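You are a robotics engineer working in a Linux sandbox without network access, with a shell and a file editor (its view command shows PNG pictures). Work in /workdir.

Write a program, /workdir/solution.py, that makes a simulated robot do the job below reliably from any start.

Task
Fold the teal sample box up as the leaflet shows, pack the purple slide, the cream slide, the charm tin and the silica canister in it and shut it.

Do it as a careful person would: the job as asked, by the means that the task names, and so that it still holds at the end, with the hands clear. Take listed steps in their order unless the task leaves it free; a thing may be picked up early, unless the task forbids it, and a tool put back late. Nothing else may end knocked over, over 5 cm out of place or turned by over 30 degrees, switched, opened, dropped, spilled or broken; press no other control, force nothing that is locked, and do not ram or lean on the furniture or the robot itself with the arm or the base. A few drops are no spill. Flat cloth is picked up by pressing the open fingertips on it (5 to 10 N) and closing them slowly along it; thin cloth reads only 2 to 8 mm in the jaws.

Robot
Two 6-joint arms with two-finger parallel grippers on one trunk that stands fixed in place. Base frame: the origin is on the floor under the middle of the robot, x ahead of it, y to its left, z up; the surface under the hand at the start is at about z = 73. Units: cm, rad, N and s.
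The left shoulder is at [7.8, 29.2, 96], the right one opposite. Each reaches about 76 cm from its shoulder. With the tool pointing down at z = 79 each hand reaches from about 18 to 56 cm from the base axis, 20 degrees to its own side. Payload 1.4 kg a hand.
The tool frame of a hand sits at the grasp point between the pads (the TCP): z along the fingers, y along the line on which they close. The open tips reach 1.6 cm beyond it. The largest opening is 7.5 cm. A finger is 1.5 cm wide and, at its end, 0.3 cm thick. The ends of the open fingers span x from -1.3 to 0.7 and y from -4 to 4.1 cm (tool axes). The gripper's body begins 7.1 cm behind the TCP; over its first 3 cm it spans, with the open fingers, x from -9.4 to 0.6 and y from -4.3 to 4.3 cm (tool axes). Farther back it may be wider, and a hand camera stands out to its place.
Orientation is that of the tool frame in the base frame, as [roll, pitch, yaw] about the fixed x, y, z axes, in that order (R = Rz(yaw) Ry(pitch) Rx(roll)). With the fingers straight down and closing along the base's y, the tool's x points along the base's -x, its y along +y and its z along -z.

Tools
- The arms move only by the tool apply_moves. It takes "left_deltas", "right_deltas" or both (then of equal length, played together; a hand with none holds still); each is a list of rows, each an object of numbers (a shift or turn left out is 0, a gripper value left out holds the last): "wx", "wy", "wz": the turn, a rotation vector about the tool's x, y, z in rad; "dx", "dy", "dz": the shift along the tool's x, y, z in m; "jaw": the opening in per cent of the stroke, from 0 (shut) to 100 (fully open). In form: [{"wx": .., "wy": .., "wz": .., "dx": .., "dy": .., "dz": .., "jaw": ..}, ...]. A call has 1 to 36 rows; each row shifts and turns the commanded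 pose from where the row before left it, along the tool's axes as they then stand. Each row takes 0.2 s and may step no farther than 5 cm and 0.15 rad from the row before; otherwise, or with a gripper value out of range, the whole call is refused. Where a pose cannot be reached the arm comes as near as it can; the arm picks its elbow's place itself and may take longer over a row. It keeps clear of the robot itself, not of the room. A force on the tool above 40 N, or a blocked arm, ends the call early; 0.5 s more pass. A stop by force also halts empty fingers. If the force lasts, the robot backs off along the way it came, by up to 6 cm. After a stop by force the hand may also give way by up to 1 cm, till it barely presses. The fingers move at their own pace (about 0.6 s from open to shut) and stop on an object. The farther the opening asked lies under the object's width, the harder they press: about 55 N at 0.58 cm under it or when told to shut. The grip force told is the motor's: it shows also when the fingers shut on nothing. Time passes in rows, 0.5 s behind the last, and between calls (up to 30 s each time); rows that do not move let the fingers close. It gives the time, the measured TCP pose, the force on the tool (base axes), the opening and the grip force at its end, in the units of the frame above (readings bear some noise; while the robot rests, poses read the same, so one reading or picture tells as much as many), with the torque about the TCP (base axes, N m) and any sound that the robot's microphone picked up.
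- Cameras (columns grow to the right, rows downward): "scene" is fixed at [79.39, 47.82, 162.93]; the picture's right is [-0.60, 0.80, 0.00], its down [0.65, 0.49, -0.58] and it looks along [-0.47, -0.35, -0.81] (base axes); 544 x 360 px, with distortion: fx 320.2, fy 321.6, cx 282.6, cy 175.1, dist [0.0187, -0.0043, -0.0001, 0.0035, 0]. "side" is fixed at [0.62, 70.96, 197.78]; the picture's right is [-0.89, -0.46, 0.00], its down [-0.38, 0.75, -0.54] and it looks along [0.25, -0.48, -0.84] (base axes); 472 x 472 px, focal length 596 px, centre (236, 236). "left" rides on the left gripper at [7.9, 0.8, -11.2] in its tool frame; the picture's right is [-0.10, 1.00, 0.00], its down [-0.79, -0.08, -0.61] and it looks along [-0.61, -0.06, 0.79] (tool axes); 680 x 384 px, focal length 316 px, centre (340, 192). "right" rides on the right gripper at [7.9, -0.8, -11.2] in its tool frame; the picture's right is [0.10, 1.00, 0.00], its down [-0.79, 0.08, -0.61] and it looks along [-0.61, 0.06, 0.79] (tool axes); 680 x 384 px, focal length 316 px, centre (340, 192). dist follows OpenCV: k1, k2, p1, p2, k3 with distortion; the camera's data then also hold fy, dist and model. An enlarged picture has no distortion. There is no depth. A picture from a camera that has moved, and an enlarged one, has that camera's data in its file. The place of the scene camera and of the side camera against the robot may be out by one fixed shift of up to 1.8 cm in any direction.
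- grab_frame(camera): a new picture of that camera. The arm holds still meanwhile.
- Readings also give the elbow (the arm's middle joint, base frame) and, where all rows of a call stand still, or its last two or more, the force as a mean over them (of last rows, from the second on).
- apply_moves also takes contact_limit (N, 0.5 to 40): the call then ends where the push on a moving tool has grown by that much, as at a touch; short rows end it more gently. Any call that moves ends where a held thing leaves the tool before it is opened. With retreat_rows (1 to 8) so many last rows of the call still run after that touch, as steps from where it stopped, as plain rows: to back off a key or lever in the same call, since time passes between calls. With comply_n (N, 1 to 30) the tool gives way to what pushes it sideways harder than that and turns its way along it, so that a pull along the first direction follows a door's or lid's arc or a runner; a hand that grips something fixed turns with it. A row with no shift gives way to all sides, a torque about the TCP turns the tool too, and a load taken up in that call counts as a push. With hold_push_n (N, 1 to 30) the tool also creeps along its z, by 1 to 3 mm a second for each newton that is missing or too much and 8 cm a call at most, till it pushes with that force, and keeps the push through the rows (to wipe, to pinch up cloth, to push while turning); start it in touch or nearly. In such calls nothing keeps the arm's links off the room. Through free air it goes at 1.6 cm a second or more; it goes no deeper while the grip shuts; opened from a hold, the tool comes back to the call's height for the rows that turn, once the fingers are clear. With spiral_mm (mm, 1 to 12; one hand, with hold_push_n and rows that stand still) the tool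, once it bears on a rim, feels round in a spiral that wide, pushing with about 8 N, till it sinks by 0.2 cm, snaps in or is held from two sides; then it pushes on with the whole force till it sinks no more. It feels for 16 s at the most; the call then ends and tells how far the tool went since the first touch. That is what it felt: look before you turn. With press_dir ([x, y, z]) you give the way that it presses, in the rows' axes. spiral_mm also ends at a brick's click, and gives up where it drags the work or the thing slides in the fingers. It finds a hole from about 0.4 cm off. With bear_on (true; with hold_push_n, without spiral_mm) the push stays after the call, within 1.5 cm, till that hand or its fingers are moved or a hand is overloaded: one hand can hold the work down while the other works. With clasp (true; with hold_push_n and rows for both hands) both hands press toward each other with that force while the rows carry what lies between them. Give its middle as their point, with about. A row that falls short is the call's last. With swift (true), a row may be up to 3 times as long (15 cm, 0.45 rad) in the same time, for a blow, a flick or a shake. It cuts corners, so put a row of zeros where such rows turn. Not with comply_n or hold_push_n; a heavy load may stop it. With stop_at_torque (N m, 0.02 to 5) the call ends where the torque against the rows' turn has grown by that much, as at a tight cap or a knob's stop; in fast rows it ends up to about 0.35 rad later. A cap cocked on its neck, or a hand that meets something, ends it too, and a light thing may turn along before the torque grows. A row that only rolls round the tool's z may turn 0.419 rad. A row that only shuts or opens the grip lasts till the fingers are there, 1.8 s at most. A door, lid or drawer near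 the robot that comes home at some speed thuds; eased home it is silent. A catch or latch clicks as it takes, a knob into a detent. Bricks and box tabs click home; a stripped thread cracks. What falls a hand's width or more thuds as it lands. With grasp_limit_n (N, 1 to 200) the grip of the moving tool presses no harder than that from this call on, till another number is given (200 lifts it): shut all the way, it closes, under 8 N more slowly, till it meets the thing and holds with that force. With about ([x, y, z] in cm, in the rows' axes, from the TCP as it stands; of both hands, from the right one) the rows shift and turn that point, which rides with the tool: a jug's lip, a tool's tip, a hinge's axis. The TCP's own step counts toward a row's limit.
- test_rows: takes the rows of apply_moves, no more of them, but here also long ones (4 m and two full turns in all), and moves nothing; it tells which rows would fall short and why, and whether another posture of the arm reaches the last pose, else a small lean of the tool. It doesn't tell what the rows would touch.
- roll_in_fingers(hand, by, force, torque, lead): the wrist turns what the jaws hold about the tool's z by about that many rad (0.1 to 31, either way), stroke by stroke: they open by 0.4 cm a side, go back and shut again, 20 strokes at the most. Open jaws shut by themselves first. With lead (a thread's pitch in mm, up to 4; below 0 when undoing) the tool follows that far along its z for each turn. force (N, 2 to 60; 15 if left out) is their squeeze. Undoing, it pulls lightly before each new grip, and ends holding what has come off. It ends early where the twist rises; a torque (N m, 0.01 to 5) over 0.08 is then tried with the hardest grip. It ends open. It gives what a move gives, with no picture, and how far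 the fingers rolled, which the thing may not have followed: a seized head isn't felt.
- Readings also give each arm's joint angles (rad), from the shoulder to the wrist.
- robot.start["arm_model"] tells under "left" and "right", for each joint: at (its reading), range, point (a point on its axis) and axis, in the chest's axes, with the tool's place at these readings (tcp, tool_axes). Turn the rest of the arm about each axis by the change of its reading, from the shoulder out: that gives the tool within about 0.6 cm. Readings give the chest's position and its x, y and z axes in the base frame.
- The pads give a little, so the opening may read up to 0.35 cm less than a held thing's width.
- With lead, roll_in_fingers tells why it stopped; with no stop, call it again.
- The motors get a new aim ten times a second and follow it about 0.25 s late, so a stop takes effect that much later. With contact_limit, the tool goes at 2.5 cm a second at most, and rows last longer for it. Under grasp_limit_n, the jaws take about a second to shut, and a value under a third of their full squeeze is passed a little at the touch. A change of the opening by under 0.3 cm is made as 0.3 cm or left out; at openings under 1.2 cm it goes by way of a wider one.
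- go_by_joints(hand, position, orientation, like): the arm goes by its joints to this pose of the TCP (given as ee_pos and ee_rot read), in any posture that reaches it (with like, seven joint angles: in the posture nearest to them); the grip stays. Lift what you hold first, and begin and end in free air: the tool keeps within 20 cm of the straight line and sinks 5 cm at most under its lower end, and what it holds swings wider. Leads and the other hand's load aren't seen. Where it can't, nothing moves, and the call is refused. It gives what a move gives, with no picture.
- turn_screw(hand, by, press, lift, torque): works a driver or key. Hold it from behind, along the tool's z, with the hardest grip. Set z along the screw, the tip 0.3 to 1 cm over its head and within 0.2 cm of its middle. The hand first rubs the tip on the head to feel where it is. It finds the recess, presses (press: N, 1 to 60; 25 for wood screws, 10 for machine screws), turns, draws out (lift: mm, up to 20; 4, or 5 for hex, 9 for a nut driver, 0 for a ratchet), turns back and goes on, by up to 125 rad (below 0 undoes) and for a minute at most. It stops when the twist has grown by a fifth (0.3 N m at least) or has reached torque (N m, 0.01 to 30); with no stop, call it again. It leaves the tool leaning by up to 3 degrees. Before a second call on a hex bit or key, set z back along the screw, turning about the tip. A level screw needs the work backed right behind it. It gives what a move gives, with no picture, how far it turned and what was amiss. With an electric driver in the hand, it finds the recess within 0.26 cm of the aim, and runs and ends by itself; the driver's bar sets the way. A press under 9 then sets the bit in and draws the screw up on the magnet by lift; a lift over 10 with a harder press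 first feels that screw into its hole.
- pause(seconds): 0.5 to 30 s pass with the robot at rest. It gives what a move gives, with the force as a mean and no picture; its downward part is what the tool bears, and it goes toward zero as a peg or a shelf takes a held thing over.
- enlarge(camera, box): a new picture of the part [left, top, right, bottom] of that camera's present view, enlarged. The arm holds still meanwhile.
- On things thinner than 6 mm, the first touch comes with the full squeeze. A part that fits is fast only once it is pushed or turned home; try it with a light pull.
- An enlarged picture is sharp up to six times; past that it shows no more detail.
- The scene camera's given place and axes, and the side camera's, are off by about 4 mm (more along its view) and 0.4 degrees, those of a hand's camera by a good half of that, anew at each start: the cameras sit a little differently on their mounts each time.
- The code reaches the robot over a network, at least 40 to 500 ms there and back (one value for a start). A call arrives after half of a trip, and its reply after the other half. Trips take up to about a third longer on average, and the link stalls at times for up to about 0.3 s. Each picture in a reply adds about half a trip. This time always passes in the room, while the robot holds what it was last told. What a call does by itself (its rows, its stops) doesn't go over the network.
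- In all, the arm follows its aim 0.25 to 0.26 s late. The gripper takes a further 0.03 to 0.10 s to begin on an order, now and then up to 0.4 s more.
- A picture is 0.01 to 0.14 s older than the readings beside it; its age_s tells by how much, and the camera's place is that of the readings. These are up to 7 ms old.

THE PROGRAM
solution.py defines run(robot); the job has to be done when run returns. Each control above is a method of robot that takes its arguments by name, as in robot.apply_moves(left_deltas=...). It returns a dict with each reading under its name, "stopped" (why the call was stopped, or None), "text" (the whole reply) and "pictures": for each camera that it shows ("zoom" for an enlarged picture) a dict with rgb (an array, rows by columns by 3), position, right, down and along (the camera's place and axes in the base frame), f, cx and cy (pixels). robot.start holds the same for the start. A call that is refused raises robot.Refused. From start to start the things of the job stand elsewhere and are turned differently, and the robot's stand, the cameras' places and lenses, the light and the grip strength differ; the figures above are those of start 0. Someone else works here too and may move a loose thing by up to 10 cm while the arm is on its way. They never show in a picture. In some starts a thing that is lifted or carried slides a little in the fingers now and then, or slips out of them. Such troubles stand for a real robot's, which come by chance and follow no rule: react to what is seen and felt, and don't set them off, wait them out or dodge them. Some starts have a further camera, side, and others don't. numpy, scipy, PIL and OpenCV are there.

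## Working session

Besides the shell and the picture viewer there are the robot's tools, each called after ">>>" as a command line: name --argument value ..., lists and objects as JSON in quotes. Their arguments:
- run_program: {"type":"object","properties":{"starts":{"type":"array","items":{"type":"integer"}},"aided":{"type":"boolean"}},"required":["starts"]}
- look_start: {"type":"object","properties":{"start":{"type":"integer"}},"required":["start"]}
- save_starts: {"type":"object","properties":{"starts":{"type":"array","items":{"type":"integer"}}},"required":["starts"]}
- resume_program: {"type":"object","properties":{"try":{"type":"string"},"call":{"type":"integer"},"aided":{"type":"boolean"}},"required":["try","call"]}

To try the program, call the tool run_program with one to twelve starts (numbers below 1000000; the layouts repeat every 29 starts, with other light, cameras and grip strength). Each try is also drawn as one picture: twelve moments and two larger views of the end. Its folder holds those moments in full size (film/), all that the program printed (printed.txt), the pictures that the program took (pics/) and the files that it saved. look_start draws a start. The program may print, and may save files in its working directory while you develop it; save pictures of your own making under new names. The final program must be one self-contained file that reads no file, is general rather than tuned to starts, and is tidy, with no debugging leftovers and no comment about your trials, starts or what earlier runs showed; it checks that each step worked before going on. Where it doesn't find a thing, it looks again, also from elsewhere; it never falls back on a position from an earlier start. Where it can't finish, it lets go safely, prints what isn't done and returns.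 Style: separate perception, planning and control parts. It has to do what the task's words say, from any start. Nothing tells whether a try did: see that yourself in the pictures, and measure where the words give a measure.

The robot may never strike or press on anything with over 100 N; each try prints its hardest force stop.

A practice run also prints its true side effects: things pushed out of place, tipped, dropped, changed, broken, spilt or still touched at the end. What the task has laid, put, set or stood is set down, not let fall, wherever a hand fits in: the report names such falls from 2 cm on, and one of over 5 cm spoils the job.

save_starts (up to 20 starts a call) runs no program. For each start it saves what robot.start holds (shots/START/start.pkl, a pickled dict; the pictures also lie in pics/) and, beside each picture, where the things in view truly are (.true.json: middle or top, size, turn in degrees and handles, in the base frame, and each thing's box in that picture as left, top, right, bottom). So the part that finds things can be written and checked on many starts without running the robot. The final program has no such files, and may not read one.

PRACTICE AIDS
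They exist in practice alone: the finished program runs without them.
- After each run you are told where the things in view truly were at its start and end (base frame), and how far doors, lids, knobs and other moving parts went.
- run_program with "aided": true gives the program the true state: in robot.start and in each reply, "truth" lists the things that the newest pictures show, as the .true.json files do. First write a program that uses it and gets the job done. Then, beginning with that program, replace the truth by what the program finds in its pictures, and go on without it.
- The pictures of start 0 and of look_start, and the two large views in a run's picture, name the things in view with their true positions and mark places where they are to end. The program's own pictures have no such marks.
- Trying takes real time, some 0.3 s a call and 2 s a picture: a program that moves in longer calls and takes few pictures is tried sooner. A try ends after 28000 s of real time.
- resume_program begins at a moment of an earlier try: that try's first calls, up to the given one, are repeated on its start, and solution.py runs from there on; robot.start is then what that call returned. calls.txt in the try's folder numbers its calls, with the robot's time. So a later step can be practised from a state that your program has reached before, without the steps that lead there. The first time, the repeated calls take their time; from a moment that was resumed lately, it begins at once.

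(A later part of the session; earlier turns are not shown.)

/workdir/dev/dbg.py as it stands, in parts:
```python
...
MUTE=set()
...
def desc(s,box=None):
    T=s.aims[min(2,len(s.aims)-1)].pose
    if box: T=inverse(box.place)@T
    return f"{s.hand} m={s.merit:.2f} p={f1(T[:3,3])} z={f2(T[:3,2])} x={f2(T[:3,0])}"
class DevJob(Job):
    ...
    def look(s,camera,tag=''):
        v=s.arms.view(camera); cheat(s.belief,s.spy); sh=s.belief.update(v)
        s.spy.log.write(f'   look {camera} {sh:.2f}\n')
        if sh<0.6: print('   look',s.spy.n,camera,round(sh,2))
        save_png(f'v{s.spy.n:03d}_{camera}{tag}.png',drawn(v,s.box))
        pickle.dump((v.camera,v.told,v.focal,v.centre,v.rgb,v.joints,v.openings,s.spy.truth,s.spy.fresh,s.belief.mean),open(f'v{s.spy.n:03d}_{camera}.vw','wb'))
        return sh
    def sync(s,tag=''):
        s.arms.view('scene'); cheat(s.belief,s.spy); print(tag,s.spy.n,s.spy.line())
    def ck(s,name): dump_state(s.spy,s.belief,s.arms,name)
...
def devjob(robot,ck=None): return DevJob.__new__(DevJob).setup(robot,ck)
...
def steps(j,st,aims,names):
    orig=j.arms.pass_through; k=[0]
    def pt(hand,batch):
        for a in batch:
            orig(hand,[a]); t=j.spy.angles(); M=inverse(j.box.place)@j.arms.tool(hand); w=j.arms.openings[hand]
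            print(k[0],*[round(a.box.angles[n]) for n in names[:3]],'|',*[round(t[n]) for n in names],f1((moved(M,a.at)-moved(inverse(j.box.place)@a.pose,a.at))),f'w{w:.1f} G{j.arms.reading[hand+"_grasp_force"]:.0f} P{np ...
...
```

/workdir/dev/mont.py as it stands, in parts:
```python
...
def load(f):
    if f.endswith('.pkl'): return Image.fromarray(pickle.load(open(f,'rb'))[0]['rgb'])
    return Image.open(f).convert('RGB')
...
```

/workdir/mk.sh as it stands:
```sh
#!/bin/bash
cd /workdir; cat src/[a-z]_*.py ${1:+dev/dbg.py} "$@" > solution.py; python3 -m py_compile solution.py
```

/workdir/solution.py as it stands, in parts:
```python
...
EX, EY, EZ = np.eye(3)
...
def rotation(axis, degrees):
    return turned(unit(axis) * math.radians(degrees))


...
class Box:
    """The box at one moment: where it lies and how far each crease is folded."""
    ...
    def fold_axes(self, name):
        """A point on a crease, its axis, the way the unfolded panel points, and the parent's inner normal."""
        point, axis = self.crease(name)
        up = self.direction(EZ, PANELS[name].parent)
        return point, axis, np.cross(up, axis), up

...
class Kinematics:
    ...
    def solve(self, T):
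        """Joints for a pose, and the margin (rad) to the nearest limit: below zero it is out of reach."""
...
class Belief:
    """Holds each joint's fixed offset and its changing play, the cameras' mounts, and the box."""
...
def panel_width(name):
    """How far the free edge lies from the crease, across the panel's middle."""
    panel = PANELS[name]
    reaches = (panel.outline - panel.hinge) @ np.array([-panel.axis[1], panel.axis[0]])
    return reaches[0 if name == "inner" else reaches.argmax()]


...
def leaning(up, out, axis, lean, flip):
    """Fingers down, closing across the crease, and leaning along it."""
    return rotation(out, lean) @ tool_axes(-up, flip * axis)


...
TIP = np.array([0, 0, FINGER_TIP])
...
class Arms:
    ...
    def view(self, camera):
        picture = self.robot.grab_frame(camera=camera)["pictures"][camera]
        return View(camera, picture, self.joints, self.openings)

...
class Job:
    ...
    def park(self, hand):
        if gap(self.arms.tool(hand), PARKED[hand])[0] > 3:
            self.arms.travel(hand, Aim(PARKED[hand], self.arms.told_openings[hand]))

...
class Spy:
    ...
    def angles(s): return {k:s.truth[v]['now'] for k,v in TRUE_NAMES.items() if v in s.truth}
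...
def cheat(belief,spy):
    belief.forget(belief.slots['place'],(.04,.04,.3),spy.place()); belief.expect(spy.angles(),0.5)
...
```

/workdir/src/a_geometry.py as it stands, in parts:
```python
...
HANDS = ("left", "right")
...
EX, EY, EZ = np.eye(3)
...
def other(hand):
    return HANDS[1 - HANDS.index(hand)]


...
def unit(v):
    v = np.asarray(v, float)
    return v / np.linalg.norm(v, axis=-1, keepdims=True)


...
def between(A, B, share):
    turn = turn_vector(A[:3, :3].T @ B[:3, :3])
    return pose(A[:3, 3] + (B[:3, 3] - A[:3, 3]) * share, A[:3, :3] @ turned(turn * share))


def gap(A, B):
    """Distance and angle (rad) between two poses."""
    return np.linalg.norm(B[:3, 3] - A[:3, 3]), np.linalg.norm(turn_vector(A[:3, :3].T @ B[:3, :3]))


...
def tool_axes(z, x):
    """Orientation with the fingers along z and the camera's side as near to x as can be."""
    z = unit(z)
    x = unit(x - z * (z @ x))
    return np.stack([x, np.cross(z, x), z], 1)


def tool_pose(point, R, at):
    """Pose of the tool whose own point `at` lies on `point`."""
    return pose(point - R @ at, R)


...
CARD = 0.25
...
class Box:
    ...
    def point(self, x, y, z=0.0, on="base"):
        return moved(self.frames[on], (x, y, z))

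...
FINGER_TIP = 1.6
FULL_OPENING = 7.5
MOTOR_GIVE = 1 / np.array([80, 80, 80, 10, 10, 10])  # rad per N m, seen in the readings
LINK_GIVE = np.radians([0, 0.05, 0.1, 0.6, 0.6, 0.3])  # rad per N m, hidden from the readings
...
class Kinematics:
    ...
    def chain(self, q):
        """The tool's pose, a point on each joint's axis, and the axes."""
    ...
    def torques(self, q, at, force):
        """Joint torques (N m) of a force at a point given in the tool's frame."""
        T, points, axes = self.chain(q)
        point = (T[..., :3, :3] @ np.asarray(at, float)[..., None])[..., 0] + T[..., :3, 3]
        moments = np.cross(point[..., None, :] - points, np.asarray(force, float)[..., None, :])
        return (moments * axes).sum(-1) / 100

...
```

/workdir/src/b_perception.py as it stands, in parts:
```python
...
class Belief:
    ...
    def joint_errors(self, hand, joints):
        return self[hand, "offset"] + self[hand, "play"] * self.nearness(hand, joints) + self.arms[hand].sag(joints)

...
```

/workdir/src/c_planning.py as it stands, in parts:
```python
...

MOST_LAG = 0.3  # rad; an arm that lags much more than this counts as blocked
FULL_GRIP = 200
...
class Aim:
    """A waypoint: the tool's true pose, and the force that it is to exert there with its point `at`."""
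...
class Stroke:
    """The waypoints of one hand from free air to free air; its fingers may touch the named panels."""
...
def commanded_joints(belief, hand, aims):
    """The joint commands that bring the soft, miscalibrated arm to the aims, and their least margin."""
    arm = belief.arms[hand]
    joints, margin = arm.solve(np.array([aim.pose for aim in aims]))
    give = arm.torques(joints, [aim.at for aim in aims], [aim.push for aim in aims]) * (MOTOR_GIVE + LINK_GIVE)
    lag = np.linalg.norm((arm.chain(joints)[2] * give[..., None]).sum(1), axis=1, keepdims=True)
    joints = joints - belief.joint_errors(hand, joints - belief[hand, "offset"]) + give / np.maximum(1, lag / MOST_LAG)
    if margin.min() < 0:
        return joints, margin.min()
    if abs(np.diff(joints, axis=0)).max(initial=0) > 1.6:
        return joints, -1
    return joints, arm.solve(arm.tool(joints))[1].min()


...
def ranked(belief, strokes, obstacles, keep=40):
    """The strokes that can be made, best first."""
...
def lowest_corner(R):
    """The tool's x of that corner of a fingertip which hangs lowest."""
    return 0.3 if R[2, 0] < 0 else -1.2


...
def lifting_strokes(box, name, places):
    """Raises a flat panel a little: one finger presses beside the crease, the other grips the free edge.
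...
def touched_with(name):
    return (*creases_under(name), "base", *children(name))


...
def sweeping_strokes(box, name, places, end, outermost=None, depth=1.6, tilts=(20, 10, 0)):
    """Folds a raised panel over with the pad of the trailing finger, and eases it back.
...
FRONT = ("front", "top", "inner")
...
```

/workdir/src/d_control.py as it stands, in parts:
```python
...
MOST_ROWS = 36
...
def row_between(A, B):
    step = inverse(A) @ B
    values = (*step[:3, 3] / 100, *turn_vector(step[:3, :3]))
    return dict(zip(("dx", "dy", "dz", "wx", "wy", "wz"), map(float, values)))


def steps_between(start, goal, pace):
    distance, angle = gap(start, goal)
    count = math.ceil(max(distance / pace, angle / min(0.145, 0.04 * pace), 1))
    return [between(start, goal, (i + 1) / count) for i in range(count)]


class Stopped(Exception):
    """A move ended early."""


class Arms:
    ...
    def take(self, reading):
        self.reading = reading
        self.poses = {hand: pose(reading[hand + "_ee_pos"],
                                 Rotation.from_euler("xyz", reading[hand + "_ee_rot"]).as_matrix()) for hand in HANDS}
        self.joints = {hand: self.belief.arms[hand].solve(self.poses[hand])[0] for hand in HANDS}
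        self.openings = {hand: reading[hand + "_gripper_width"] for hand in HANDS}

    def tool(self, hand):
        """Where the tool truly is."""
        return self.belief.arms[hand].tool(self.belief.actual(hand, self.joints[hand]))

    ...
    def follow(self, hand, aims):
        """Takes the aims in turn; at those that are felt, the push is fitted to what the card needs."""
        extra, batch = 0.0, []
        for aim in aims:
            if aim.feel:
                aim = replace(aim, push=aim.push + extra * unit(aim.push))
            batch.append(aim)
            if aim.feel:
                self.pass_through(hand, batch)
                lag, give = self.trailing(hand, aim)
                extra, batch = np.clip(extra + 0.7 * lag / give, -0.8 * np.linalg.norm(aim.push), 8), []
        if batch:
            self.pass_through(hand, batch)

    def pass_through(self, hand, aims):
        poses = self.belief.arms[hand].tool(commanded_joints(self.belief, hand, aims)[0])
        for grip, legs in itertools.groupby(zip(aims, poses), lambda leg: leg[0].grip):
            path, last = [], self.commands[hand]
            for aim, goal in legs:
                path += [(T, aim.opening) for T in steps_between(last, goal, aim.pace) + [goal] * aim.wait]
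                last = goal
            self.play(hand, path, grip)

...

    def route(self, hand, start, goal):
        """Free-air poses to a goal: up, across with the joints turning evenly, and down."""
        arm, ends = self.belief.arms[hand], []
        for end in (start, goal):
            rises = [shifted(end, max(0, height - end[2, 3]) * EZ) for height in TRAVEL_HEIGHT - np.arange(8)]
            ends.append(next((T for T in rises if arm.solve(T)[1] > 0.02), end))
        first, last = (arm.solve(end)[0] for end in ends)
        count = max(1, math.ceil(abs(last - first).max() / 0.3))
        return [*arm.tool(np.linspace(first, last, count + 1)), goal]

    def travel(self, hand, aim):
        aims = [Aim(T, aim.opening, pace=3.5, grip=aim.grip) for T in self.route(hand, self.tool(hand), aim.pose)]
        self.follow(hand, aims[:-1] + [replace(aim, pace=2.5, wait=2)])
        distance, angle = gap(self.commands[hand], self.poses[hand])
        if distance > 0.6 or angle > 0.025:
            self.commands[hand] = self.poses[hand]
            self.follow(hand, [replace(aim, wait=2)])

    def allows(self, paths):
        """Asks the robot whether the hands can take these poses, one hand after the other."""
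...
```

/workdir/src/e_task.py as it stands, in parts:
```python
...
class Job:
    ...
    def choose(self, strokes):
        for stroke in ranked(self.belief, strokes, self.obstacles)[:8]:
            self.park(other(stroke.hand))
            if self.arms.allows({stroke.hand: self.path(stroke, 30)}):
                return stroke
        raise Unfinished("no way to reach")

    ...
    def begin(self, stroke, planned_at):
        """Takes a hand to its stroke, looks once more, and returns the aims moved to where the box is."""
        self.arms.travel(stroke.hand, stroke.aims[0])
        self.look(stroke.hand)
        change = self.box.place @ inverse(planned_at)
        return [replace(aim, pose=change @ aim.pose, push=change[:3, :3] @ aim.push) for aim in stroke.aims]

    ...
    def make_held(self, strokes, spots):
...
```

```bash
cd /workdir
python3 - <<'E'
import re
p='/workdir/src/d_control.py'; s=open(p).read()
a=s.index('def steps_between'); b=s.index('class Stopped')
s=s[:a]+'''def legs(starts, goals, pace):
    """For each hand the poses from its start to its goal, in as many even steps as the slowest needs."""
    gaps = [gap(starts[hand], goals[hand]) for hand in goals]
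    count = max(math.ceil(max(distance / pace, angle / min(0.145, 0.04 * pace), 1)) for distance, angle in gaps)
    return [{hand: between(starts[hand], goals[hand], (i + 1) / count) for hand in goals} for i in range(count)]


'''+s[b:]
s=s.replace("self.pass_through(hand, batch)","self.pass_through({hand: batch})")
a=s.index('    def pass_through'); b=s.index('    def route')
s=s[:a]+'''    def pass_through(self, aims):
        """Takes the hands through equally long lists of aims, in step; the first hand's set pace and grip."""
        goals = {hand: self.belief.arms[hand].tool(commanded_joints(self.belief, hand, aims[hand])[0]) for hand in aims}
        for grip, leading in itertools.groupby(enumerate(next(iter(aims.values()))), lambda item: item[1].grip):
            path, last = [], self.commands
            for i, aim in leading:
                goal, openings = {hand: goals[hand][i] for hand in aims}, {hand: aims[hand][i].opening for hand in aims}
                path += [(poses, openings) for poses in legs(last, goal, aim.pace) + [goal] * aim.wait]
                last = goal
            self.play(path, grip)

    def play(self, path, grip):
        """Plays a path of (poses, openings). Card that slides out of the fingers does not end it.

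        A stop makes both arms go slack, so a hand that holds the box down has to lean on it anew.
        """
        while path:
            wanted = dict(self.commands)
            why = self.send(path[:MOST_ROWS], grip)
            if not why:
                path = path[MOST_ROWS:]
                continue
            row = re.search(r"row (\\d+)", why)
            if "left the tool" not in why or not row or any(self.carrying[hand] for hand in path[0][0]):
                raise Stopped(why)
            path = path[min(int(row.group(1)), len(path) - 1):]
            for goals in ({hand: wanted[hand] for hand in HANDS if hand not in path[0][0]}, path[0][0]):
                if goals:
                    self.send([(poses, self.told_openings | path[0][1]) for poses in legs(self.commands, goals, 3)], None)

    def send(self, path, grip):
        """One call of the robot; returns why it ended early, if it did."""
        arguments = {}
        for hand in path[0][0]:
            rows = arguments[hand + "_deltas"] = []
            for poses, openings in path:
                rows.append(row_between(self.commands[hand], poses[hand]))
                if len(rows) == 1 or openings[hand] != self.told_openings[hand]:
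                    rows[-1]["jaw"] = float(np.clip(100 * openings[hand] / FULL_OPENING, 0, 100))
                self.commands[hand], self.told_openings[hand] = poses[hand], openings[hand]
            if grip not in (None, self.grips[hand]):
                arguments["grasp_limit_n"] = self.grips[hand] = grip
        self.take(self.robot.apply_moves(**arguments))
        why = self.reading["stopped"] or ("out of reach" if "out of reach" in self.reading["text"] else None)
        if why:
            self.commands = dict(self.poses)
        return why

'''+s[b:]
open(p,'w').write(s)
p='/workdir/src/c_planning.py'; s=open(p).read()
s=s.replace('MOST_LAG = 0.3  # rad; an arm that lags much more than this counts as blocked','MOST_LAG = np.array([0.16, 0.16, 0.16, 0.3, 0.3, 0.3])  # rad; a joint that lags much more counts as blocked')
s=s.replace('''    give = arm.torques(joints, [aim.at for aim in aims], [aim.push for aim in aims]) * (MOTOR_GIVE + LINK_GIVE)
    lag = np.linalg.norm((arm.chain(joints)[2] * give[..., None]).sum(1), axis=1, keepdims=True)
    joints = joints - belief.joint_errors(hand, joints - belief[hand, "offset"]) + give / np.maximum(1, lag / MOST_LAG)
''','''    torques = arm.torques(joints, [aim.at for aim in aims], [aim.push for aim in aims])
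    torques /= np.maximum(1, (abs(torques) * MOTOR_GIVE / MOST_LAG).max(1, keepdims=True))
    joints = joints - belief.joint_errors(hand, joints - belief[hand, "offset"]) + torques * (MOTOR_GIVE + LINK_GIVE)
''')
open(p,'w').write(s)
p='/workdir/dev/dbg.py'; s=open(p).read()
s=s.replace("def pt(hand,batch):\n        for a in batch:\n            orig(hand,[a]);","def pt(d):\n        (hand,batch),=d.items()\n        for a in batch:\n            orig({hand:[a]});")
open(p,'w').write(s)
E
cat > dev/y1.py <<'E'
SP=[(x,y) for x in(-5,0,5) for y in(11,16,21)]
MUTE|={*FRONT,'side+','side-','front ear+','front ear-'}
def drag(j,h,spot,by,press=10):
    box=j.box; R=tool_axes(-EZ,-EX); tip=np.array([lowest_corner(R),0,FINGER_TIP]); p=box.point(*spot,CARD)
    A=lambda d,up,f,**k: Aim(tool_pose(p+d+up*EZ,R,tip),3,box,f,tip,**k); z=np.zeros(3); by=np.array([*by,0.])
    j.arms.travel(h,A(z,8,z)); j.arms.follow(h,[A(z,.5,z,pace=2),A(z,0,-press*EZ,wait=1)])
    fr=0.65*press*unit(by)
    j.arms.follow(h,[A(z,0,-press*EZ+fr),A(by,0,-press*EZ+fr,wait=1),A(by,0,-press*EZ),A(by,0,z),A(by,8,z,pace=2)]); j.sync()
def run(robot):
    j=devjob(robot,'/workdir/runs/054_start4/ck_wing+.pkl')
    drag(j,'right',(0,20),(-3,2))
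    j.ck('dragged')
    for n,end in(('wing-',172),('flap',0)):
        place=j.box.place; st=j.choose(lifting_strokes(j.box,n,(-1,0,1))); print(desc(st,j.box))
        steps(j,st,j.begin(st,place),[n]); j.look(st.hand); j.sync()
        if end:
            st,ho=j.make_held(sweeping_strokes(j.box,n,(-1,0,1),end,depth=1.4),SP); print(desc(st,j.box),'|',desc(ho,j.box)); j.sync()
        j.ck(n)
E
./mk.sh dev/y1.py
```

```text
(no output)
```

>>> resume_program --try "054_start4" --call 336 --aided true

```text
start 4: the program crashed; ended at 943 s after 3 calls; force stops 0; side effects: sample box lid is still touched; picture: runs/057_start4/film.png
truly, at the start (base frame, cm): teal sample box middle [41.2, 5.8, 73.1], turned -179.0 degrees; purple slide middle [29.1, 44.7, 75.2], turned -108.0 degrees; teal sample box inside top [41.2, 5.6, 73.3], turned -179.0 degrees; cream slide middle [52.5, 45.4, 75.2], turned 34.0 degrees; charm tin middle [26.9, -25.5, 74.1], turned 13.0 degrees; silica canister middle [43.0, -36.8, 74.5], turned 57.0 degrees; teal sample box inner wall middle [41.0, 22.9, 73.1], turned to -0.0 degrees (shut 90.0, open 0.0); teal sample box right front ear middle [27.5, 15.8, 73.1], turned to -0.0 degrees (shut 90.0, open 0.0); teal sample box wall top middle [41.0, 19.7, 73.1], turned to -0.0 degrees (shut 90.0, open 0.0); teal sample box front wall middle [41.1, 16.4, 73.1], turned to -0.0 degrees (shut 90.0, open 0.0); teal sample box right side middle [27.6, 5.6, 73.1], turned to 0.0 degrees (shut 90.0, open 0.0); teal sample box right back ear middle [27.8, -4.7, 73.1], turned to 0.0 degrees (shut 90.0, open 0.0); teal sample box right lid wing middle [29.1, -15.5, 73.1], turned to 0.0 degrees (shut 90.0, open 0.0);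 teal sample box left front ear middle [54.7, 16.2, 73.1], turned to -0.0 degrees (shut 90.0, open 0.0); teal sample box back wall middle [41.4, -4.8, 73.1], turned to -0.0 degrees (shut 90.0, open 0.0); teal sample box lid middle [41.5, -14.9, 73.1], turned to -0.0 degrees (shut 90.0, open 0.0)
truly, at the end (base frame, cm): teal sample box middle [39.4, 6.6, 73.2], turned -179.0 degrees; purple slide middle [29.1, 44.7, 75.2], turned -108.0 degrees; teal sample box inside top [39.4, 6.4, 73.3], turned -179.0 degrees; cream slide middle [52.5, 45.4, 75.2], turned 34.0 degrees; charm tin middle [26.9, -25.5, 74.1], turned 13.0 degrees; silica canister middle [43.0, -36.8, 74.5], turned 57.0 degrees; teal sample box lid middle [39.6, -14.1, 73.1], turned to 0.0 degrees (shut 90.0, open 0.0); teal sample box right back ear middle [31.7, -1.4, 76.1], turned to 79.3 degrees (shut 90.0, open 0.0); teal sample box right lid wing middle [29.6, -14.6, 75.4], turned to 94.8 degrees (shut 90.0, open 0.0); teal sample box back wall middle [39.5, -4.0, 73.1], turned to -0.0 degrees (shut 90.0, open 0.0); teal sample box lid flap middle [39.7, -23.8, 73.2], turned to 0.2 degrees (shut 90.0, open 0.0); teal sample box left back ear middle [47.3, -1.4, 76.1], turned to 75.4 degrees (shut 90.0, open 0.0); teal sample box left lid wing middle [52.0, -14.3, 73.2], turned to 0.2 degrees (shut 90.0, open 0.0); teal sample box right side middle [28.7, 6.5, 76.1], turned to 90.1 degrees (shut 90.0, open 0.0); teal sample box left side middle [50.0, 6.7, 76.1], turned to 89.8 degrees (shut 90.0, open 0.0); teal sample box wall top middle [39.3, 14.0, 79.1], turned to 83.5 degrees (shut 90.0, open 0.0)
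truly, parts that move: teal sample box inner wall turns from 90 (shut) to 0 (open) degrees: -0 at the start, -0 to 95.7 on the way, 95.7 at the end; teal sample box right front ear turns from 90 (shut) to 0 (open) degrees: -0 at the start, -0 to -0 on the way, -0 at the end; teal sample box wall top turns from 90 (shut) to 0 (open) degrees: -0 at the start, -0 to 83.5 on the way, 83.5 at the end; teal sample box front wall turns from 90 (shut) to 0 (open) degrees: -0 at the start, -0 to 89.6 on the way, 89.6 at the end; teal sample box right side turns from 90 (shut) to 0 (open) degrees: 0 at the start, 0 to 90.2 on the way, 90.1 at the end; teal sample box right back ear turns from 90 (shut) to 0 (open) degrees: 0 at the start, 0 to 79.3 on the way, 79.3 at the end; teal sample box right lid wing turns from 90 (shut) to 0 (open) degrees: 0 at the start, 0 to 172 on the way, 94.8 at the end; teal sample box left front ear turns from 90 (shut) to 0 (open) degrees: -0 at the start, -0 to -0 on the way, -0 at the end
   call 339 ['right hand out of reach, approached as far as the arm can: row 8 (row 8: the arm would meet the other arm; short by 0.8 cm and 0.0 rad)']
Traceback (most recent call last):
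  File "solution.py", line 1381, in run
    drag(j,'right',(0,20),(-3,2))
    ~~~~^^^^^^^^^^^^^^^^^^^^^^^^^
  File "solution.py", line 1378, in drag
    j.arms.follow(h,[A(z,0,-press*EZ+fr),A(by,0,-press*EZ+fr,wait=1),A(by,0,-press*EZ),A(by,0,z),A(by,8,z,pace=2)]); j.sync()
    ~~~~~~~~~~~~~^^^^^^^^^^^^^^^^^^^^^^^^^^^^^^^^^^^^^^^^^^^^^^^^^^^^^^^^^^^^^^^^^^^^^^^^^^^^^^^^^^^^^^^^^^^^^^^^^^
  File "solution.py", line 1076, in follow
    self.pass_through({hand: batch})
    ~~~~~~~~~~~~~~~~~^^^^^^^^^^^^^^^
  File "solution.py", line 1087, in pass_through
    self.play(path, grip)
    ~~~~~~~~~^^^^^^^^^^^^
  File "solution.py", line 1102, in play
    raise Stopped(why)
<run_path>.Stopped: out of reach
```

```bash
cd /workdir && sed -i "s/    drag(j,'right',(0,20),(-3,2))/    j.park('left'); drag(j,'right',(0,20),(-3,2))/" dev/y1.py && ./mk.sh dev/y1.py
```

```text
(no output)
```

>>> resume_program --try "054_start4" --call 336 --aided true

```text
start 4: the program ran to its end; ended at 1080 s after 79 calls; force stops 0; side effects: none; picture: runs/058_start4/film.png
truly, at the start (base frame, cm): teal sample box middle [41.2, 5.8, 73.1], turned -179.0 degrees; purple slide middle [29.1, 44.7, 75.2], turned -108.0 degrees; teal sample box inside top [41.2, 5.6, 73.3], turned -179.0 degrees; cream slide middle [52.5, 45.4, 75.2], turned 34.0 degrees; charm tin middle [26.9, -25.5, 74.1], turned 13.0 degrees; silica canister middle [43.0, -36.8, 74.5], turned 57.0 degrees; teal sample box inner wall middle [41.0, 22.9, 73.1], turned to -0.0 degrees (shut 90.0, open 0.0); teal sample box right front ear middle [27.5, 15.8, 73.1], turned to -0.0 degrees (shut 90.0, open 0.0); teal sample box wall top middle [41.0, 19.7, 73.1], turned to -0.0 degrees (shut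 90.0, open 0.0); teal sample box front wall middle [41.1, 16.4, 73.1], turned to -0.0 degrees (shut 90.0, open 0.0); teal sample box right side middle [27.6, 5.6, 73.1], turned to 0.0 degrees (shut 90.0, open 0.0); teal sample box right back ear middle [27.8, -4.7, 73.1], turned to 0.0 degrees (shut 90.0, open 0.0); teal sample box right lid wing middle [29.1, -15.5, 73.1], turned to 0.0 degrees (shut 90.0, open 0.0); teal sample box left front ear middle [54.7, 16.2, 73.1], turned to -0.0 degrees (shut 90.0, open 0.0); teal sample box back wall middle [41.4, -4.8, 73.1], turned to -0.0 degrees (shut 90.0, open 0.0); teal sample box lid middle [41.5, -14.9, 73.1], turned to -0.0 degrees (shut 90.0, open 0.0)
truly, at the end (base frame, cm): teal sample box middle [37.8, 6.0, 73.1], turned 178.0 degrees; purple slide middle [29.1, 44.7, 75.2], turned -108.0 degrees; teal sample box inside top [37.8, 5.9, 73.3], turned 178.0 degrees; cream slide middle [52.5, 45.4, 75.2], turned 34.0 degrees; charm tin middle [26.0, -25.8, 74.1], turned 7.0 degrees; silica canister middle [43.0, -36.8, 74.5], turned 57.0 degrees; teal sample box lid flap middle [36.5, -24.3, 73.2], turned to 0.1 degrees (shut 90.0, open 0.0); teal sample box lid middle [36.9, -14.7, 73.1], turned to -0.0 degrees (shut 90.0, open 0.0); teal sample box left lid wing middle [47.0, -15.4, 75.4], turned to 93.9 degrees (shut 90.0, open 0.0); teal sample box right lid wing middle [26.9, -14.6, 75.4], turned to 94.6 degrees (shut 90.0, open 0.0); teal sample box back wall middle [37.4, -4.6, 73.1], turned to 0.0 degrees (shut 90.0, open 0.0); teal sample box left back ear middle [45.3, -2.4, 76.1], turned to 75.2 degrees (shut 90.0, open 0.0); teal sample box right back ear middle [29.7, -1.5, 76.1], turned to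 79.1 degrees (shut 90.0, open 0.0); teal sample box wall top middle [38.1, 13.4, 79.1], turned to 83.5 degrees (shut 90.0, open 0.0); teal sample box front wall middle [38.1, 13.7, 76.1], turned to 89.6 degrees (shut 90.0, open 0.0); teal sample box left side middle [48.5, 5.6, 76.1], turned to 89.7 degrees (shut 90.0, open 0.0)
truly, parts that move: teal sample box inner wall turns from 90 (shut) to 0 (open) degrees: -0 at the start, -0 to 95.7 on the way, 95.7 at the end; teal sample box right front ear turns from 90 (shut) to 0 (open) degrees: -0 at the start, -0 to -0 on the way, -0 at the end; teal sample box wall top turns from 90 (shut) to 0 (open) degrees: -0 at the start, -0 to 83.5 on the way, 83.5 at the end; teal sample box front wall turns from 90 (shut) to 0 (open) degrees: -0 at the start, -0 to 89.6 on the way, 89.6 at the end; teal sample box right side turns from 90 (shut) to 0 (open) degrees: 0 at the start, 0 to 90.1 on the way, 90 at the end; teal sample box right back ear turns from 90 (shut) to 0 (open) degrees: 0 at the start, 0 to 79.3 on the way, 79.1 at the end; teal sample box right lid wing turns from 90 (shut) to 0 (open) degrees: 0 at the start, 0 to 94.9 on the way, 94.6 at the end; teal sample box left front ear turns from 90 (shut) to 0 (open) degrees: -0 at the start, -0 to 89.6 on the way, 89.6 at the end
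 341 [38.2 7.4 180.0] be+=79 be-=75 w+=95
CK dragged call 341
right m=-0.07 p=[-12.6 21.1 1.8] z=[0.03 -0.26 -0.97] x=[0.01 0.97 -0.26]
0 0 | 0 [-0.2 -0.1 0.2] w6.7 G0 P0.0 g0.3
1 0 | 0 [-0.1 0.0 0.3] w6.7 G0 P0.0 g0.3
2 0 | 0 [0.2 0.1 -0.1] w6.6 G0 P9.5 g3.9
3 0 | 0 [0.2 0.2 -0.2] w6.6 G0 P19.0 g6.8
4 0 | 1 [-0.1 0.1 -0.2] w5.6 G14 P19.0 g7.0
5 5 | 9 [-0.2 -0.0 -0.2] w5.3 G11 P19.0 g7.6
6 11 | 15 [-0.0 0.0 -0.3] w5.2 G10 P19.0 g8.7
7 22 | 26 [0.4 0.2 -0.5] w5.2 G7 P19.0 g10.7
8 22 | 8 [-0.7 -0.0 0.1] w6.5 G0 P6.3 g4.5
9 18 | 8 [-0.1 -0.1 0.2] w6.6 G0 P0.0 g0.3
10 10 | 8 [-0.1 -0.0 0.1] w6.6 G0 P0.0 g0.1
11 0 | 8 [0.1 -0.1 0.2] w6.6 G0 P0.0 g0.3
12 0 | 8 [0.2 0.1 -0.0] w6.6 G0 P7.0 g2.8
13 0 | 8 [0.3 0.1 -0.1] w6.6 G0 P14.0 g5.0
14 0 | 8 [0.2 0.1 -0.1] w5.8 G4 P14.0 g5.1
15 5 | 16 [0.2 0.0 -0.1] w5.5 G9 P14.0 g5.4
16 18 | 30 [0.3 0.0 -0.2] w5.4 G4 P14.0 g7.3
17 35 | 43 [0.6 0.2 -0.6] w4.7 G5 P14.0 g9.8
18 35 | 20 [-0.5 0.1 0.2] w6.6 G0 P4.7 g4.0
19 31 | 20 [0.1 0.2 -0.5] w6.6 G0 P0.0 g0.6
20 10 | 20 [-0.0 0.0 0.2] w6.6 G0 P0.0 g0.2
21 5 | 20 [-0.0 -0.1 0.2] w6.6 G0 P0.0 g0.3
 368 [37.9 7.5 178.0] be+=79 be-=75 w+=95 w-=20
right m=-0.12 p=[-11.2 21.8 3.6] z=[0.29 -0.50 -0.81] x=[-0.18 -0.86 0.47] | left m=0.00 p=[-4.8 11.1 1.9] z=[-0.22 -0.14 -0.97] x=[0.82 0.51 -0.26]
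 387 [37.9 7.5 178.0] be+=79 be-=75 w+=95 w-=94
CK wing- call 387
right m=-0.07 p=[-0.9 30.2 1.8] z=[-0.26 -0.03 -0.97] x=[0.97 -0.01 -0.26]
0 0 | 0 [0.1 0.1 0.1] w6.6 G0 P0.0 g0.1
1 0 | 0 [-0.3 0.0 0.1] w6.6 G0 P0.0 g0.3
2 0 | 0 [0.3 0.1 -0.0] w6.6 G0 P9.5 g2.7
3 0 | 0 [0.4 0.3 -0.1] w6.6 G0 P19.0 g5.8
4 0 | 0 [0.5 0.4 -0.2] w6.0 G9 P19.0 g5.7
5 5 | 8 [0.5 0.3 -0.1] w6.0 G8 P19.0 g5.4
6 11 | 0 [0.4 0.1 -0.1] w5.8 G0 P19.0 g5.0
7 22 | 0 [0.4 -1.3 -0.8] w1.1 G0 P19.0 g4.0
8 22 | 0 [0.4 1.0 0.1] w6.6 G0 P6.3 g1.8
9 18 | 0 [0.0 0.3 -0.1] w6.6 G0 P0.0 g0.2
10 10 | 0 [-0.1 0.1 -0.1] w6.6 G0 P0.0 g0.1
11 0 | 0 [-0.3 -0.1 0.2] w6.6 G0 P0.0 g0.3
12 0 | 0 [-0.1 0.1 0.2] w6.6 G0 P7.0 g2.3
13 0 | 0 [0.0 0.2 -0.0] w6.6 G0 P14.0 g4.6
14 0 | 0 [0.0 0.6 -0.0] w6.0 G4 P14.0 g4.5
15 5 | 0 [0.1 -0.1 -0.2] w3.8 G1 P14.0 g4.3
16 18 | 0 [0.1 -0.9 -0.6] w1.3 G0 P14.0 g3.4
17 35 | 0 [0.1 -1.1 -1.6] w0.0 G23 P14.0 g2.1
18 35 | 0 [0.1 1.5 0.2] w6.5 G0 P4.7 g2.3
19 31 | 0 [0.0 0.0 0.1] w6.6 G0 P0.0 g0.1
20 10 | 0 [0.1 -0.1 -0.2] w6.6 G0 P0.0 g0.2
21 5 | 0 [-0.1 -0.0 -0.2] w6.6 G0 P0.0 g0.2
 415 [37.8 6.0 178.0] be+=79 be-=75 w+=95 w-=94
CK flap call 415
```

```bash
cd /workdir && cat > dev/y1.py <<'E'
def trial(j,hand,name,lean,flip,share,grip,press,inb=1.0,pace=1.0,along=0):
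    box=Box(j.box.place); point,axis,out,up=box.fold_axes(name); span=panel_width(name)+inb; wide=min(7.5,span+.6)
    R=leaning(up,out,axis,lean,flip); outer=np.sign(R[:,1]@out); foot=point+along*axis-inb*out+CARD/2*up
    def aim(width,angle,opening,height=0.0,press=0,share=0.0,aside=0,**more):
        tip=np.array([lowest_corner(R),-outer*width/2,FINGER_TIP])
        return Aim(tool_pose(foot+height*up+aside*out,rotation(axis,angle)@R,tip),opening,box,-press*up,tip+outer*share*width*EY,**more)
    h=dict(press=press,grip=grip); a0=aim(wide,-2,wide,height=1.5)
    A=[aim(wide,-2,wide,height=.3,pace=1.5),aim(wide,-2,wide,press=press/2,share=.5),aim(wide,-2,wide,press=press,share=share,wait=1,pace=1.5),aim(span,-2,0,share=share,wait=7,**h)]
    B=[aim(span,5,0,pace=pace,**h),aim(span,14,0,wait=1,pace=pace,**h)]
    if commanded_joints(j.belief,hand,A+B)[1]<0.02: return 'unreach'
    if gap(j.arms.tool(hand),a0.pose)[1]>0.2 or gap(j.arms.tool(hand),a0.pose)[0]>6: j.arms.travel(hand,aim(wide,-2,wide,height=4)); j.look(hand)
    try:
        j.arms.follow(hand,[a0]+A); w0=j.arms.openings[hand]; G=j.arms.reading[hand+'_grasp_force']
        j.arms.follow(hand,B); w1=j.arms.openings[hand]; j.arms.view(hand); a1=j.spy.angles().get(name)
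        res=f'{w0-span:.1f}/{w1-span:.1f} G{G:.0f} {a1:.0f}'
    except Stopped as e: res='stop'
    j.arms.follow(hand,[aim(wide-.5,8,wide,press=press/3,wait=1,pace=2.5),aim(wide,5,wide,height=1.5,pace=2),aim(wide,0,wide,height=1.5,aside=-2.5),aim(wide,0,wide,press=8,share=.7,aside=-2.5,wait=1),aim(wide,0,wide,height=1.5,aside=-2.5)])
    j.arms.view(hand); cheat(j.belief,j.spy); a=j.spy.angles().get(name)
    return res+(f'(r{a:.1f})' if abs(a)>.6 else '')
def run(robot):
    j=devjob(robot,'/workdir/runs/023_start4/ck_cal.pkl')
    for h in HANDS: j.park(h)
    j.sync()
    for lean,flip in((15,1),(-15,1),(0,1),(28,1)):
        for share in(.2,.4):
            print('flap',lean,flip,share,*[f'| g{g} p{p}: '+trial(j,'right','flap',lean,-1,share,g,p) for g,p in((5,16),(8,19),(8,26),(12,28))])
E
./mk.sh dev/y1.py; python3 - <<'E'
import pickle,sys
exec(open('/workdir/solution.py').read())
d=pickle.load(open('/workdir/runs/023_start4/ck_cal.pkl','rb')); b=Belief(d['start']); b.mean=d['mean']; box=b.box
point,axis,out,up=box.fold_axes('flap')
for lean in(15,-15):
  for flip in(1,-1): R=leaning(up,out,axis,lean,flip); print(lean,flip,R[:,2],R[:,0],b.arms['right'].solve(tool_pose(point,R,TIP))[1])
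E
```

```text
15 1 [ 0.26  0.   -0.97] [-0.97 -0.02 -0.26] 1.0270428714476747
15 -1 [ 0.26  0.   -0.97] [0.97 0.02 0.26] -0.8245179077396574
-15 1 [-0.26 -0.   -0.97] [-0.97 -0.02  0.26] 0.4439331764188199
-15 -1 [-0.26 -0.   -0.97] [ 0.97  0.02 -0.26] -0.8896377935838786
```

```bash
cd /workdir && sed -i "s/'flap',lean,-1,share/'flap',lean,flip,share/" dev/y1.py && ./mk.sh dev/y1.py
```

```text
(no output)
```

>>> resume_program --try "023_start4" --call 19 --aided true

```text
start 4: the program crashed; ended at 352 s after 162 calls; force stops 0; side effects: sample box lid is still touched; picture: runs/059_start4/film.png
truly, at the start (base frame, cm): teal sample box middle [41.2, 5.8, 73.1], turned -179.0 degrees; purple slide middle [29.1, 44.7, 75.2], turned -108.0 degrees; teal sample box inside top [41.2, 5.6, 73.3], turned -179.0 degrees; cream slide middle [52.5, 45.4, 75.2], turned 34.0 degrees; charm tin middle [26.9, -25.5, 74.1], turned 13.0 degrees; silica canister middle [43.0, -36.8, 74.5], turned 57.0 degrees; teal sample box inner wall middle [41.0, 22.9, 73.1], turned to -0.0 degrees (shut 90.0, open 0.0); teal sample box right front ear middle [27.5, 15.8, 73.1], turned to -0.0 degrees (shut 90.0, open 0.0); teal sample box wall top middle [41.0, 19.7, 73.1], turned to -0.0 degrees (shut 90.0, open 0.0); teal sample box front wall middle [41.1, 16.4, 73.1], turned to -0.0 degrees (shut 90.0, open 0.0); teal sample box right side middle [27.6, 5.6, 73.1], turned to 0.0 degrees (shut 90.0, open 0.0); teal sample box right back ear middle [27.8, -4.7, 73.1], turned to 0.0 degrees (shut 90.0, open 0.0); teal sample box right lid wing middle [29.1, -15.5, 73.1], turned to 0.0 degrees (shut 90.0, open 0.0); teal sample box left front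 ear middle [54.7, 16.2, 73.1], turned to -0.0 degrees (shut 90.0, open 0.0); teal sample box back wall middle [41.4, -4.8, 73.1], turned to -0.0 degrees (shut 90.0, open 0.0); teal sample box lid middle [41.5, -14.9, 73.1], turned to -0.0 degrees (shut 90.0, open 0.0)
truly, at the end (base frame, cm): teal sample box middle [39.9, 3.3, 73.2], turned 174.0 degrees; purple slide middle [29.1, 44.7, 75.2], turned -108.0 degrees; teal sample box inside top [39.9, 3.2, 73.3], turned 174.0 degrees; cream slide middle [52.5, 45.4, 75.2], turned 34.0 degrees; charm tin middle [26.0, -25.6, 74.1], turned 16.0 degrees; silica canister middle [43.0, -36.8, 74.5], turned 57.0 degrees; teal sample box lid flap middle [37.0, -26.9, 73.5], turned to 7.9 degrees (shut 90.0, open 0.0); teal sample box lid middle [37.9, -17.3, 73.1], turned to -0.0 degrees (shut 90.0, open 0.0); teal sample box right lid wing middle [25.5, -16.4, 73.2], turned to 0.2 degrees (shut 90.0, open 0.0); teal sample box left lid wing middle [50.2, -18.8, 73.2], turned to 0.2 degrees (shut 90.0, open 0.0); teal sample box back wall middle [38.9, -7.2, 73.2], turned to -0.0 degrees (shut 90.0, open 0.0); teal sample box right back ear middle [25.4, -5.6, 73.2], turned to 0.0 degrees (shut 90.0, open 0.0); teal sample box left back ear middle [52.4, -8.2, 73.2], turned to -0.0 degrees (shut 90.0, open 0.0); teal sample box inner wall middle [41.5, 20.4, 73.2], turned to -0.0 degrees (shut 90.0, open 0.0); teal sample box right front ear middle [27.3, 14.9, 73.2], turned to 0.1 degrees (shut 90.0, open 0.0); teal sample box wall top middle [41.2, 17.2, 73.2], turned to -0.0 degrees (shut 90.0, open 0.0)
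truly, parts that move: teal sample box inner wall turns from 90 (shut) to 0 (open) degrees: -0 at the start, -0 to -0 on the way, -0 at the end; teal sample box right front ear turns from 90 (shut) to 0 (open) degrees: -0 at the start, -0 to 0.1 on the way, 0.1 at the end; teal sample box wall top turns from 90 (shut) to 0 (open) degrees: -0 at the start, -0 to -0 on the way, -0 at the end; teal sample box front wall turns from 90 (shut) to 0 (open) degrees: -0 at the start, -0 to -0 on the way, -0 at the end; teal sample box right side turns from 90 (shut) to 0 (open) degrees: 0 at the start, 0 to 0 on the way, 0 at the end; teal sample box right back ear turns from 90 (shut) to 0 (open) degrees: 0 at the start, 0 to 0 on the way, 0 at the end; teal sample box right lid wing turns from 90 (shut) to 0 (open) degrees: 0 at the start, 0 to 0.2 on the way, 0.2 at the end; teal sample box left front ear turns from 90 (shut) to 0 (open) degrees: -0 at the start, -0 to -0 on the way, -0 at the end
.1/-4.1 G3 0 | g8 p19: -0.3/-0.8 G13 18(r1.8) | g8 p26: 0.1/-0.1 G6 20(r3.3) | g12 p28: 0.1/-0.0 G12 22(r4.2)
flap 15 1 0.4 | g5 p16: 0.4/-0.2 G5 22(r4.7) | g8 p19: 0.3/-0.3 G5 22(r5.3) | g8 p26: 0.4/-0.4 G5 23(r5.8) | g12 p28: 0.0/-0.1 G10 25(r6.2)
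flap -15 1 0.2 | g5 p16: -0.2/-0.6 G8 25(r6.6) | g8 p19: 0.0/-0.3 G6 25(r6.6) | g8 p26: 0.4/-0.5 G5 25(r6.6) | g12 p28: 0.1/-0.0 G10 25(r6.7)
flap -15 1 0.4 | g5 p16: 0.1/-0.3 G9 25(r7.0) | g8 p19: 0.2/-0.2 G9 26(r6.7) | g8 p26: 0.5/0.1 G6 24(r6.4) | g12 p28: 0.1/-0.1 G11 25(r6.6)
flap 0 1 0.2 | g5 p16: 0.0/-0.3 G4 25(r6.9) | g8 p19: -0.2/-0.3 G11 26(r7.1) | g8 p26: -0.1/-0.2 G11 26(r7.2) | g12 p28: 0.1/-0.0 G14 26(r7.4)
flap 0 1 0.4 | g5 p16: -0.3/-0.4 G9 26(r7.4) | g8 p19: -0.1/-0.2 G12 26(r7.6) | g8 p26: 0.1/-0.3 G5 26(r7.8) | g12 p28: -0.0/-0.2 G15 27(r8.0)
   call 180 ["right hand out of reach, approached as far as the arm can: row 12 (row 12: the arm would meet the robot's body; short by 0.7 cm and 0.017 rad)"]
   call 181 ["right hand out of reach, approached as far as the arm can: row 1 (row 1: the arm would meet the robot's body; short by 0.3 cm and 0.052 rad)"]
Traceback (most recent call last):
  File "solution.py", line 1396, in run
    print('flap',lean,flip,share,*[f'| g{g} p{p}: '+trial(j,'right','flap',lean,flip,share,g,p) for g,p in((5,16),(8,19),(8,26),(12,28))])
                                                    ~~~~~^^^^^^^^^^^^^^^^^^^^^^^^^^^^^^^^^^^^^^
  File "solution.py", line 1387, in trial
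    j.arms.follow(hand,[aim(wide-.5,8,wide,press=press/3,wait=1,pace=2.5),aim(wide,5,wide,height=1.5,pace=2),aim(wide,0,wide,height=1.5,aside=-2.5),aim(wide,0,wide,press=8,share=.7,aside=-2.5,wait=1),aim(wide,0,wide,height=1.5,aside=-2.5)])
    ~~~~~~~~~~~~~^^^^^^^^^^^^^^^^^^^^^^^^^^^^^^^^^^^^^^^^^^^^^^^^^^^^^^^^^^^^^^^^^^^^^^^^^^^^^^^^^^^^^^^^^^^^^^^^^^^^^^^^^^^^^^^^^^^^^^^^^^^^^^^^^^^^^^^^^^^^^^^^^^^^^^^^^^^^^^^^^^^^^^^^^^^^^^^^^^^^^^^^^^^^^^^^^^^^^^^^^^^^^^^^^^^^^^^^^^^^^^^
  File "solution.py", line 1076, in follow
    self.pass_through({hand: batch})
    ~~~~~~~~~~~~~~~~~^^^^^^^^^^^^^^^
  File "solution.py", line 1087, in pass_through
    self.play(path, grip)
    ~~~~~~~~~^^^^^^^^^^^^
  File "solution.py", line 1102, in play
    raise Stopped(why)
<run_path>.Stopped: out of reach
```

```bash
cd /workdir && cat > dev/y1.py <<'E'
def plan(j,hand,name,lean,flip,share,grip,press,inb=1.0,pace=1.0,along=0,top=7.5):
    box=Box(j.box.place); point,axis,out,up=box.fold_axes(name); span=panel_width(name)+inb; wide=min(7.5,span+.6)
    R=leaning(up,out,axis,lean,flip); outer=np.sign(R[:,1]@out); foot=point+along*axis-inb*out+CARD/2*up
    def aim(width,angle,opening,height=0.0,press=0,share=0.0,aside=0,**more):
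        tip=np.array([lowest_corner(R),-outer*width/2,FINGER_TIP])
        return Aim(tool_pose(foot+height*up+aside*out,rotation(axis,angle)@R,tip),opening,box,-press*up,tip+outer*share*width*EY,**more)
    h=dict(press=press,grip=grip)
    A=[aim(wide,-2,wide,height=4),aim(wide,-2,wide,height=.3,pace=1.5),aim(wide,-2,wide,press=press/2,share=.5),aim(wide,-2,wide,press=press,share=share,wait=1,pace=1.5),aim(span,-2,0,share=share,wait=7,**h)]
    B=[aim(span,top/2,0,pace=pace,**h),aim(span,top,0,wait=5,pace=pace,**h)]
    C=[aim(wide-.5,4,wide,press=press/3,wait=1,pace=2.5),aim(wide,2,wide,height=2,pace=2)]
    return Stroke(hand,A+B+C,touched_with(name)),span
def trial(j,st,span,name):
    hand=st.hand; A=st.aims
    try:
        j.arms.follow(hand,A[1:5]); w0=j.arms.openings[hand]; G=j.arms.reading[hand+'_grasp_force']
        j.arms.follow(hand,A[5:7]); w1=j.arms.openings[hand]; j.arms.view(hand); a1=j.spy.angles().get(name)
        res=f'{w0-span:.1f}/{w1-span:.1f} G{G:.0f} {a1:.0f}'
        j.arms.follow(hand,A[7:])
    except Stopped as e: res='stop'; j.arms.follow(hand,A[-1:])
    j.arms.view(hand); cheat(j.belief,j.spy); a=j.spy.angles().get(name)
    return res+(f'(r{a:.1f})' if abs(a)>.6 else '')
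def run(robot):
    j=devjob(robot,'/workdir/runs/023_start4/ck_cal.pkl')
    for h in HANDS: j.park(h)
    j.sync()
    for name,hand in(('flap','right'),('side-','left'),('inner','left')):
        j.park(other(hand))
        for lean in(15,-15,0,28,-28):
            ok=[f for f in(1,-1) if ranked(j.belief,[plan(j,hand,name,lean,f,.3,8,26)[0]],j.obstacles) and j.arms.allows({hand:j.path(plan(j,hand,name,lean,f,.3,8,26)[0],20)})]
            if not ok: continue
            j.arms.travel(hand,plan(j,hand,name,lean,ok[0],.3,8,26)[0].aims[0]); j.look(hand)
            print(name,lean,*[f'| '+trial(j,*plan(j,hand,name,lean,ok[0],sh,g,p),name) for sh,g,p in((.2,8,19),(.4,8,19),(.3,8,26),(.3,5,20),(.3,12,26))])
E
./mk.sh dev/y1.py
```

```text
(no output)
```

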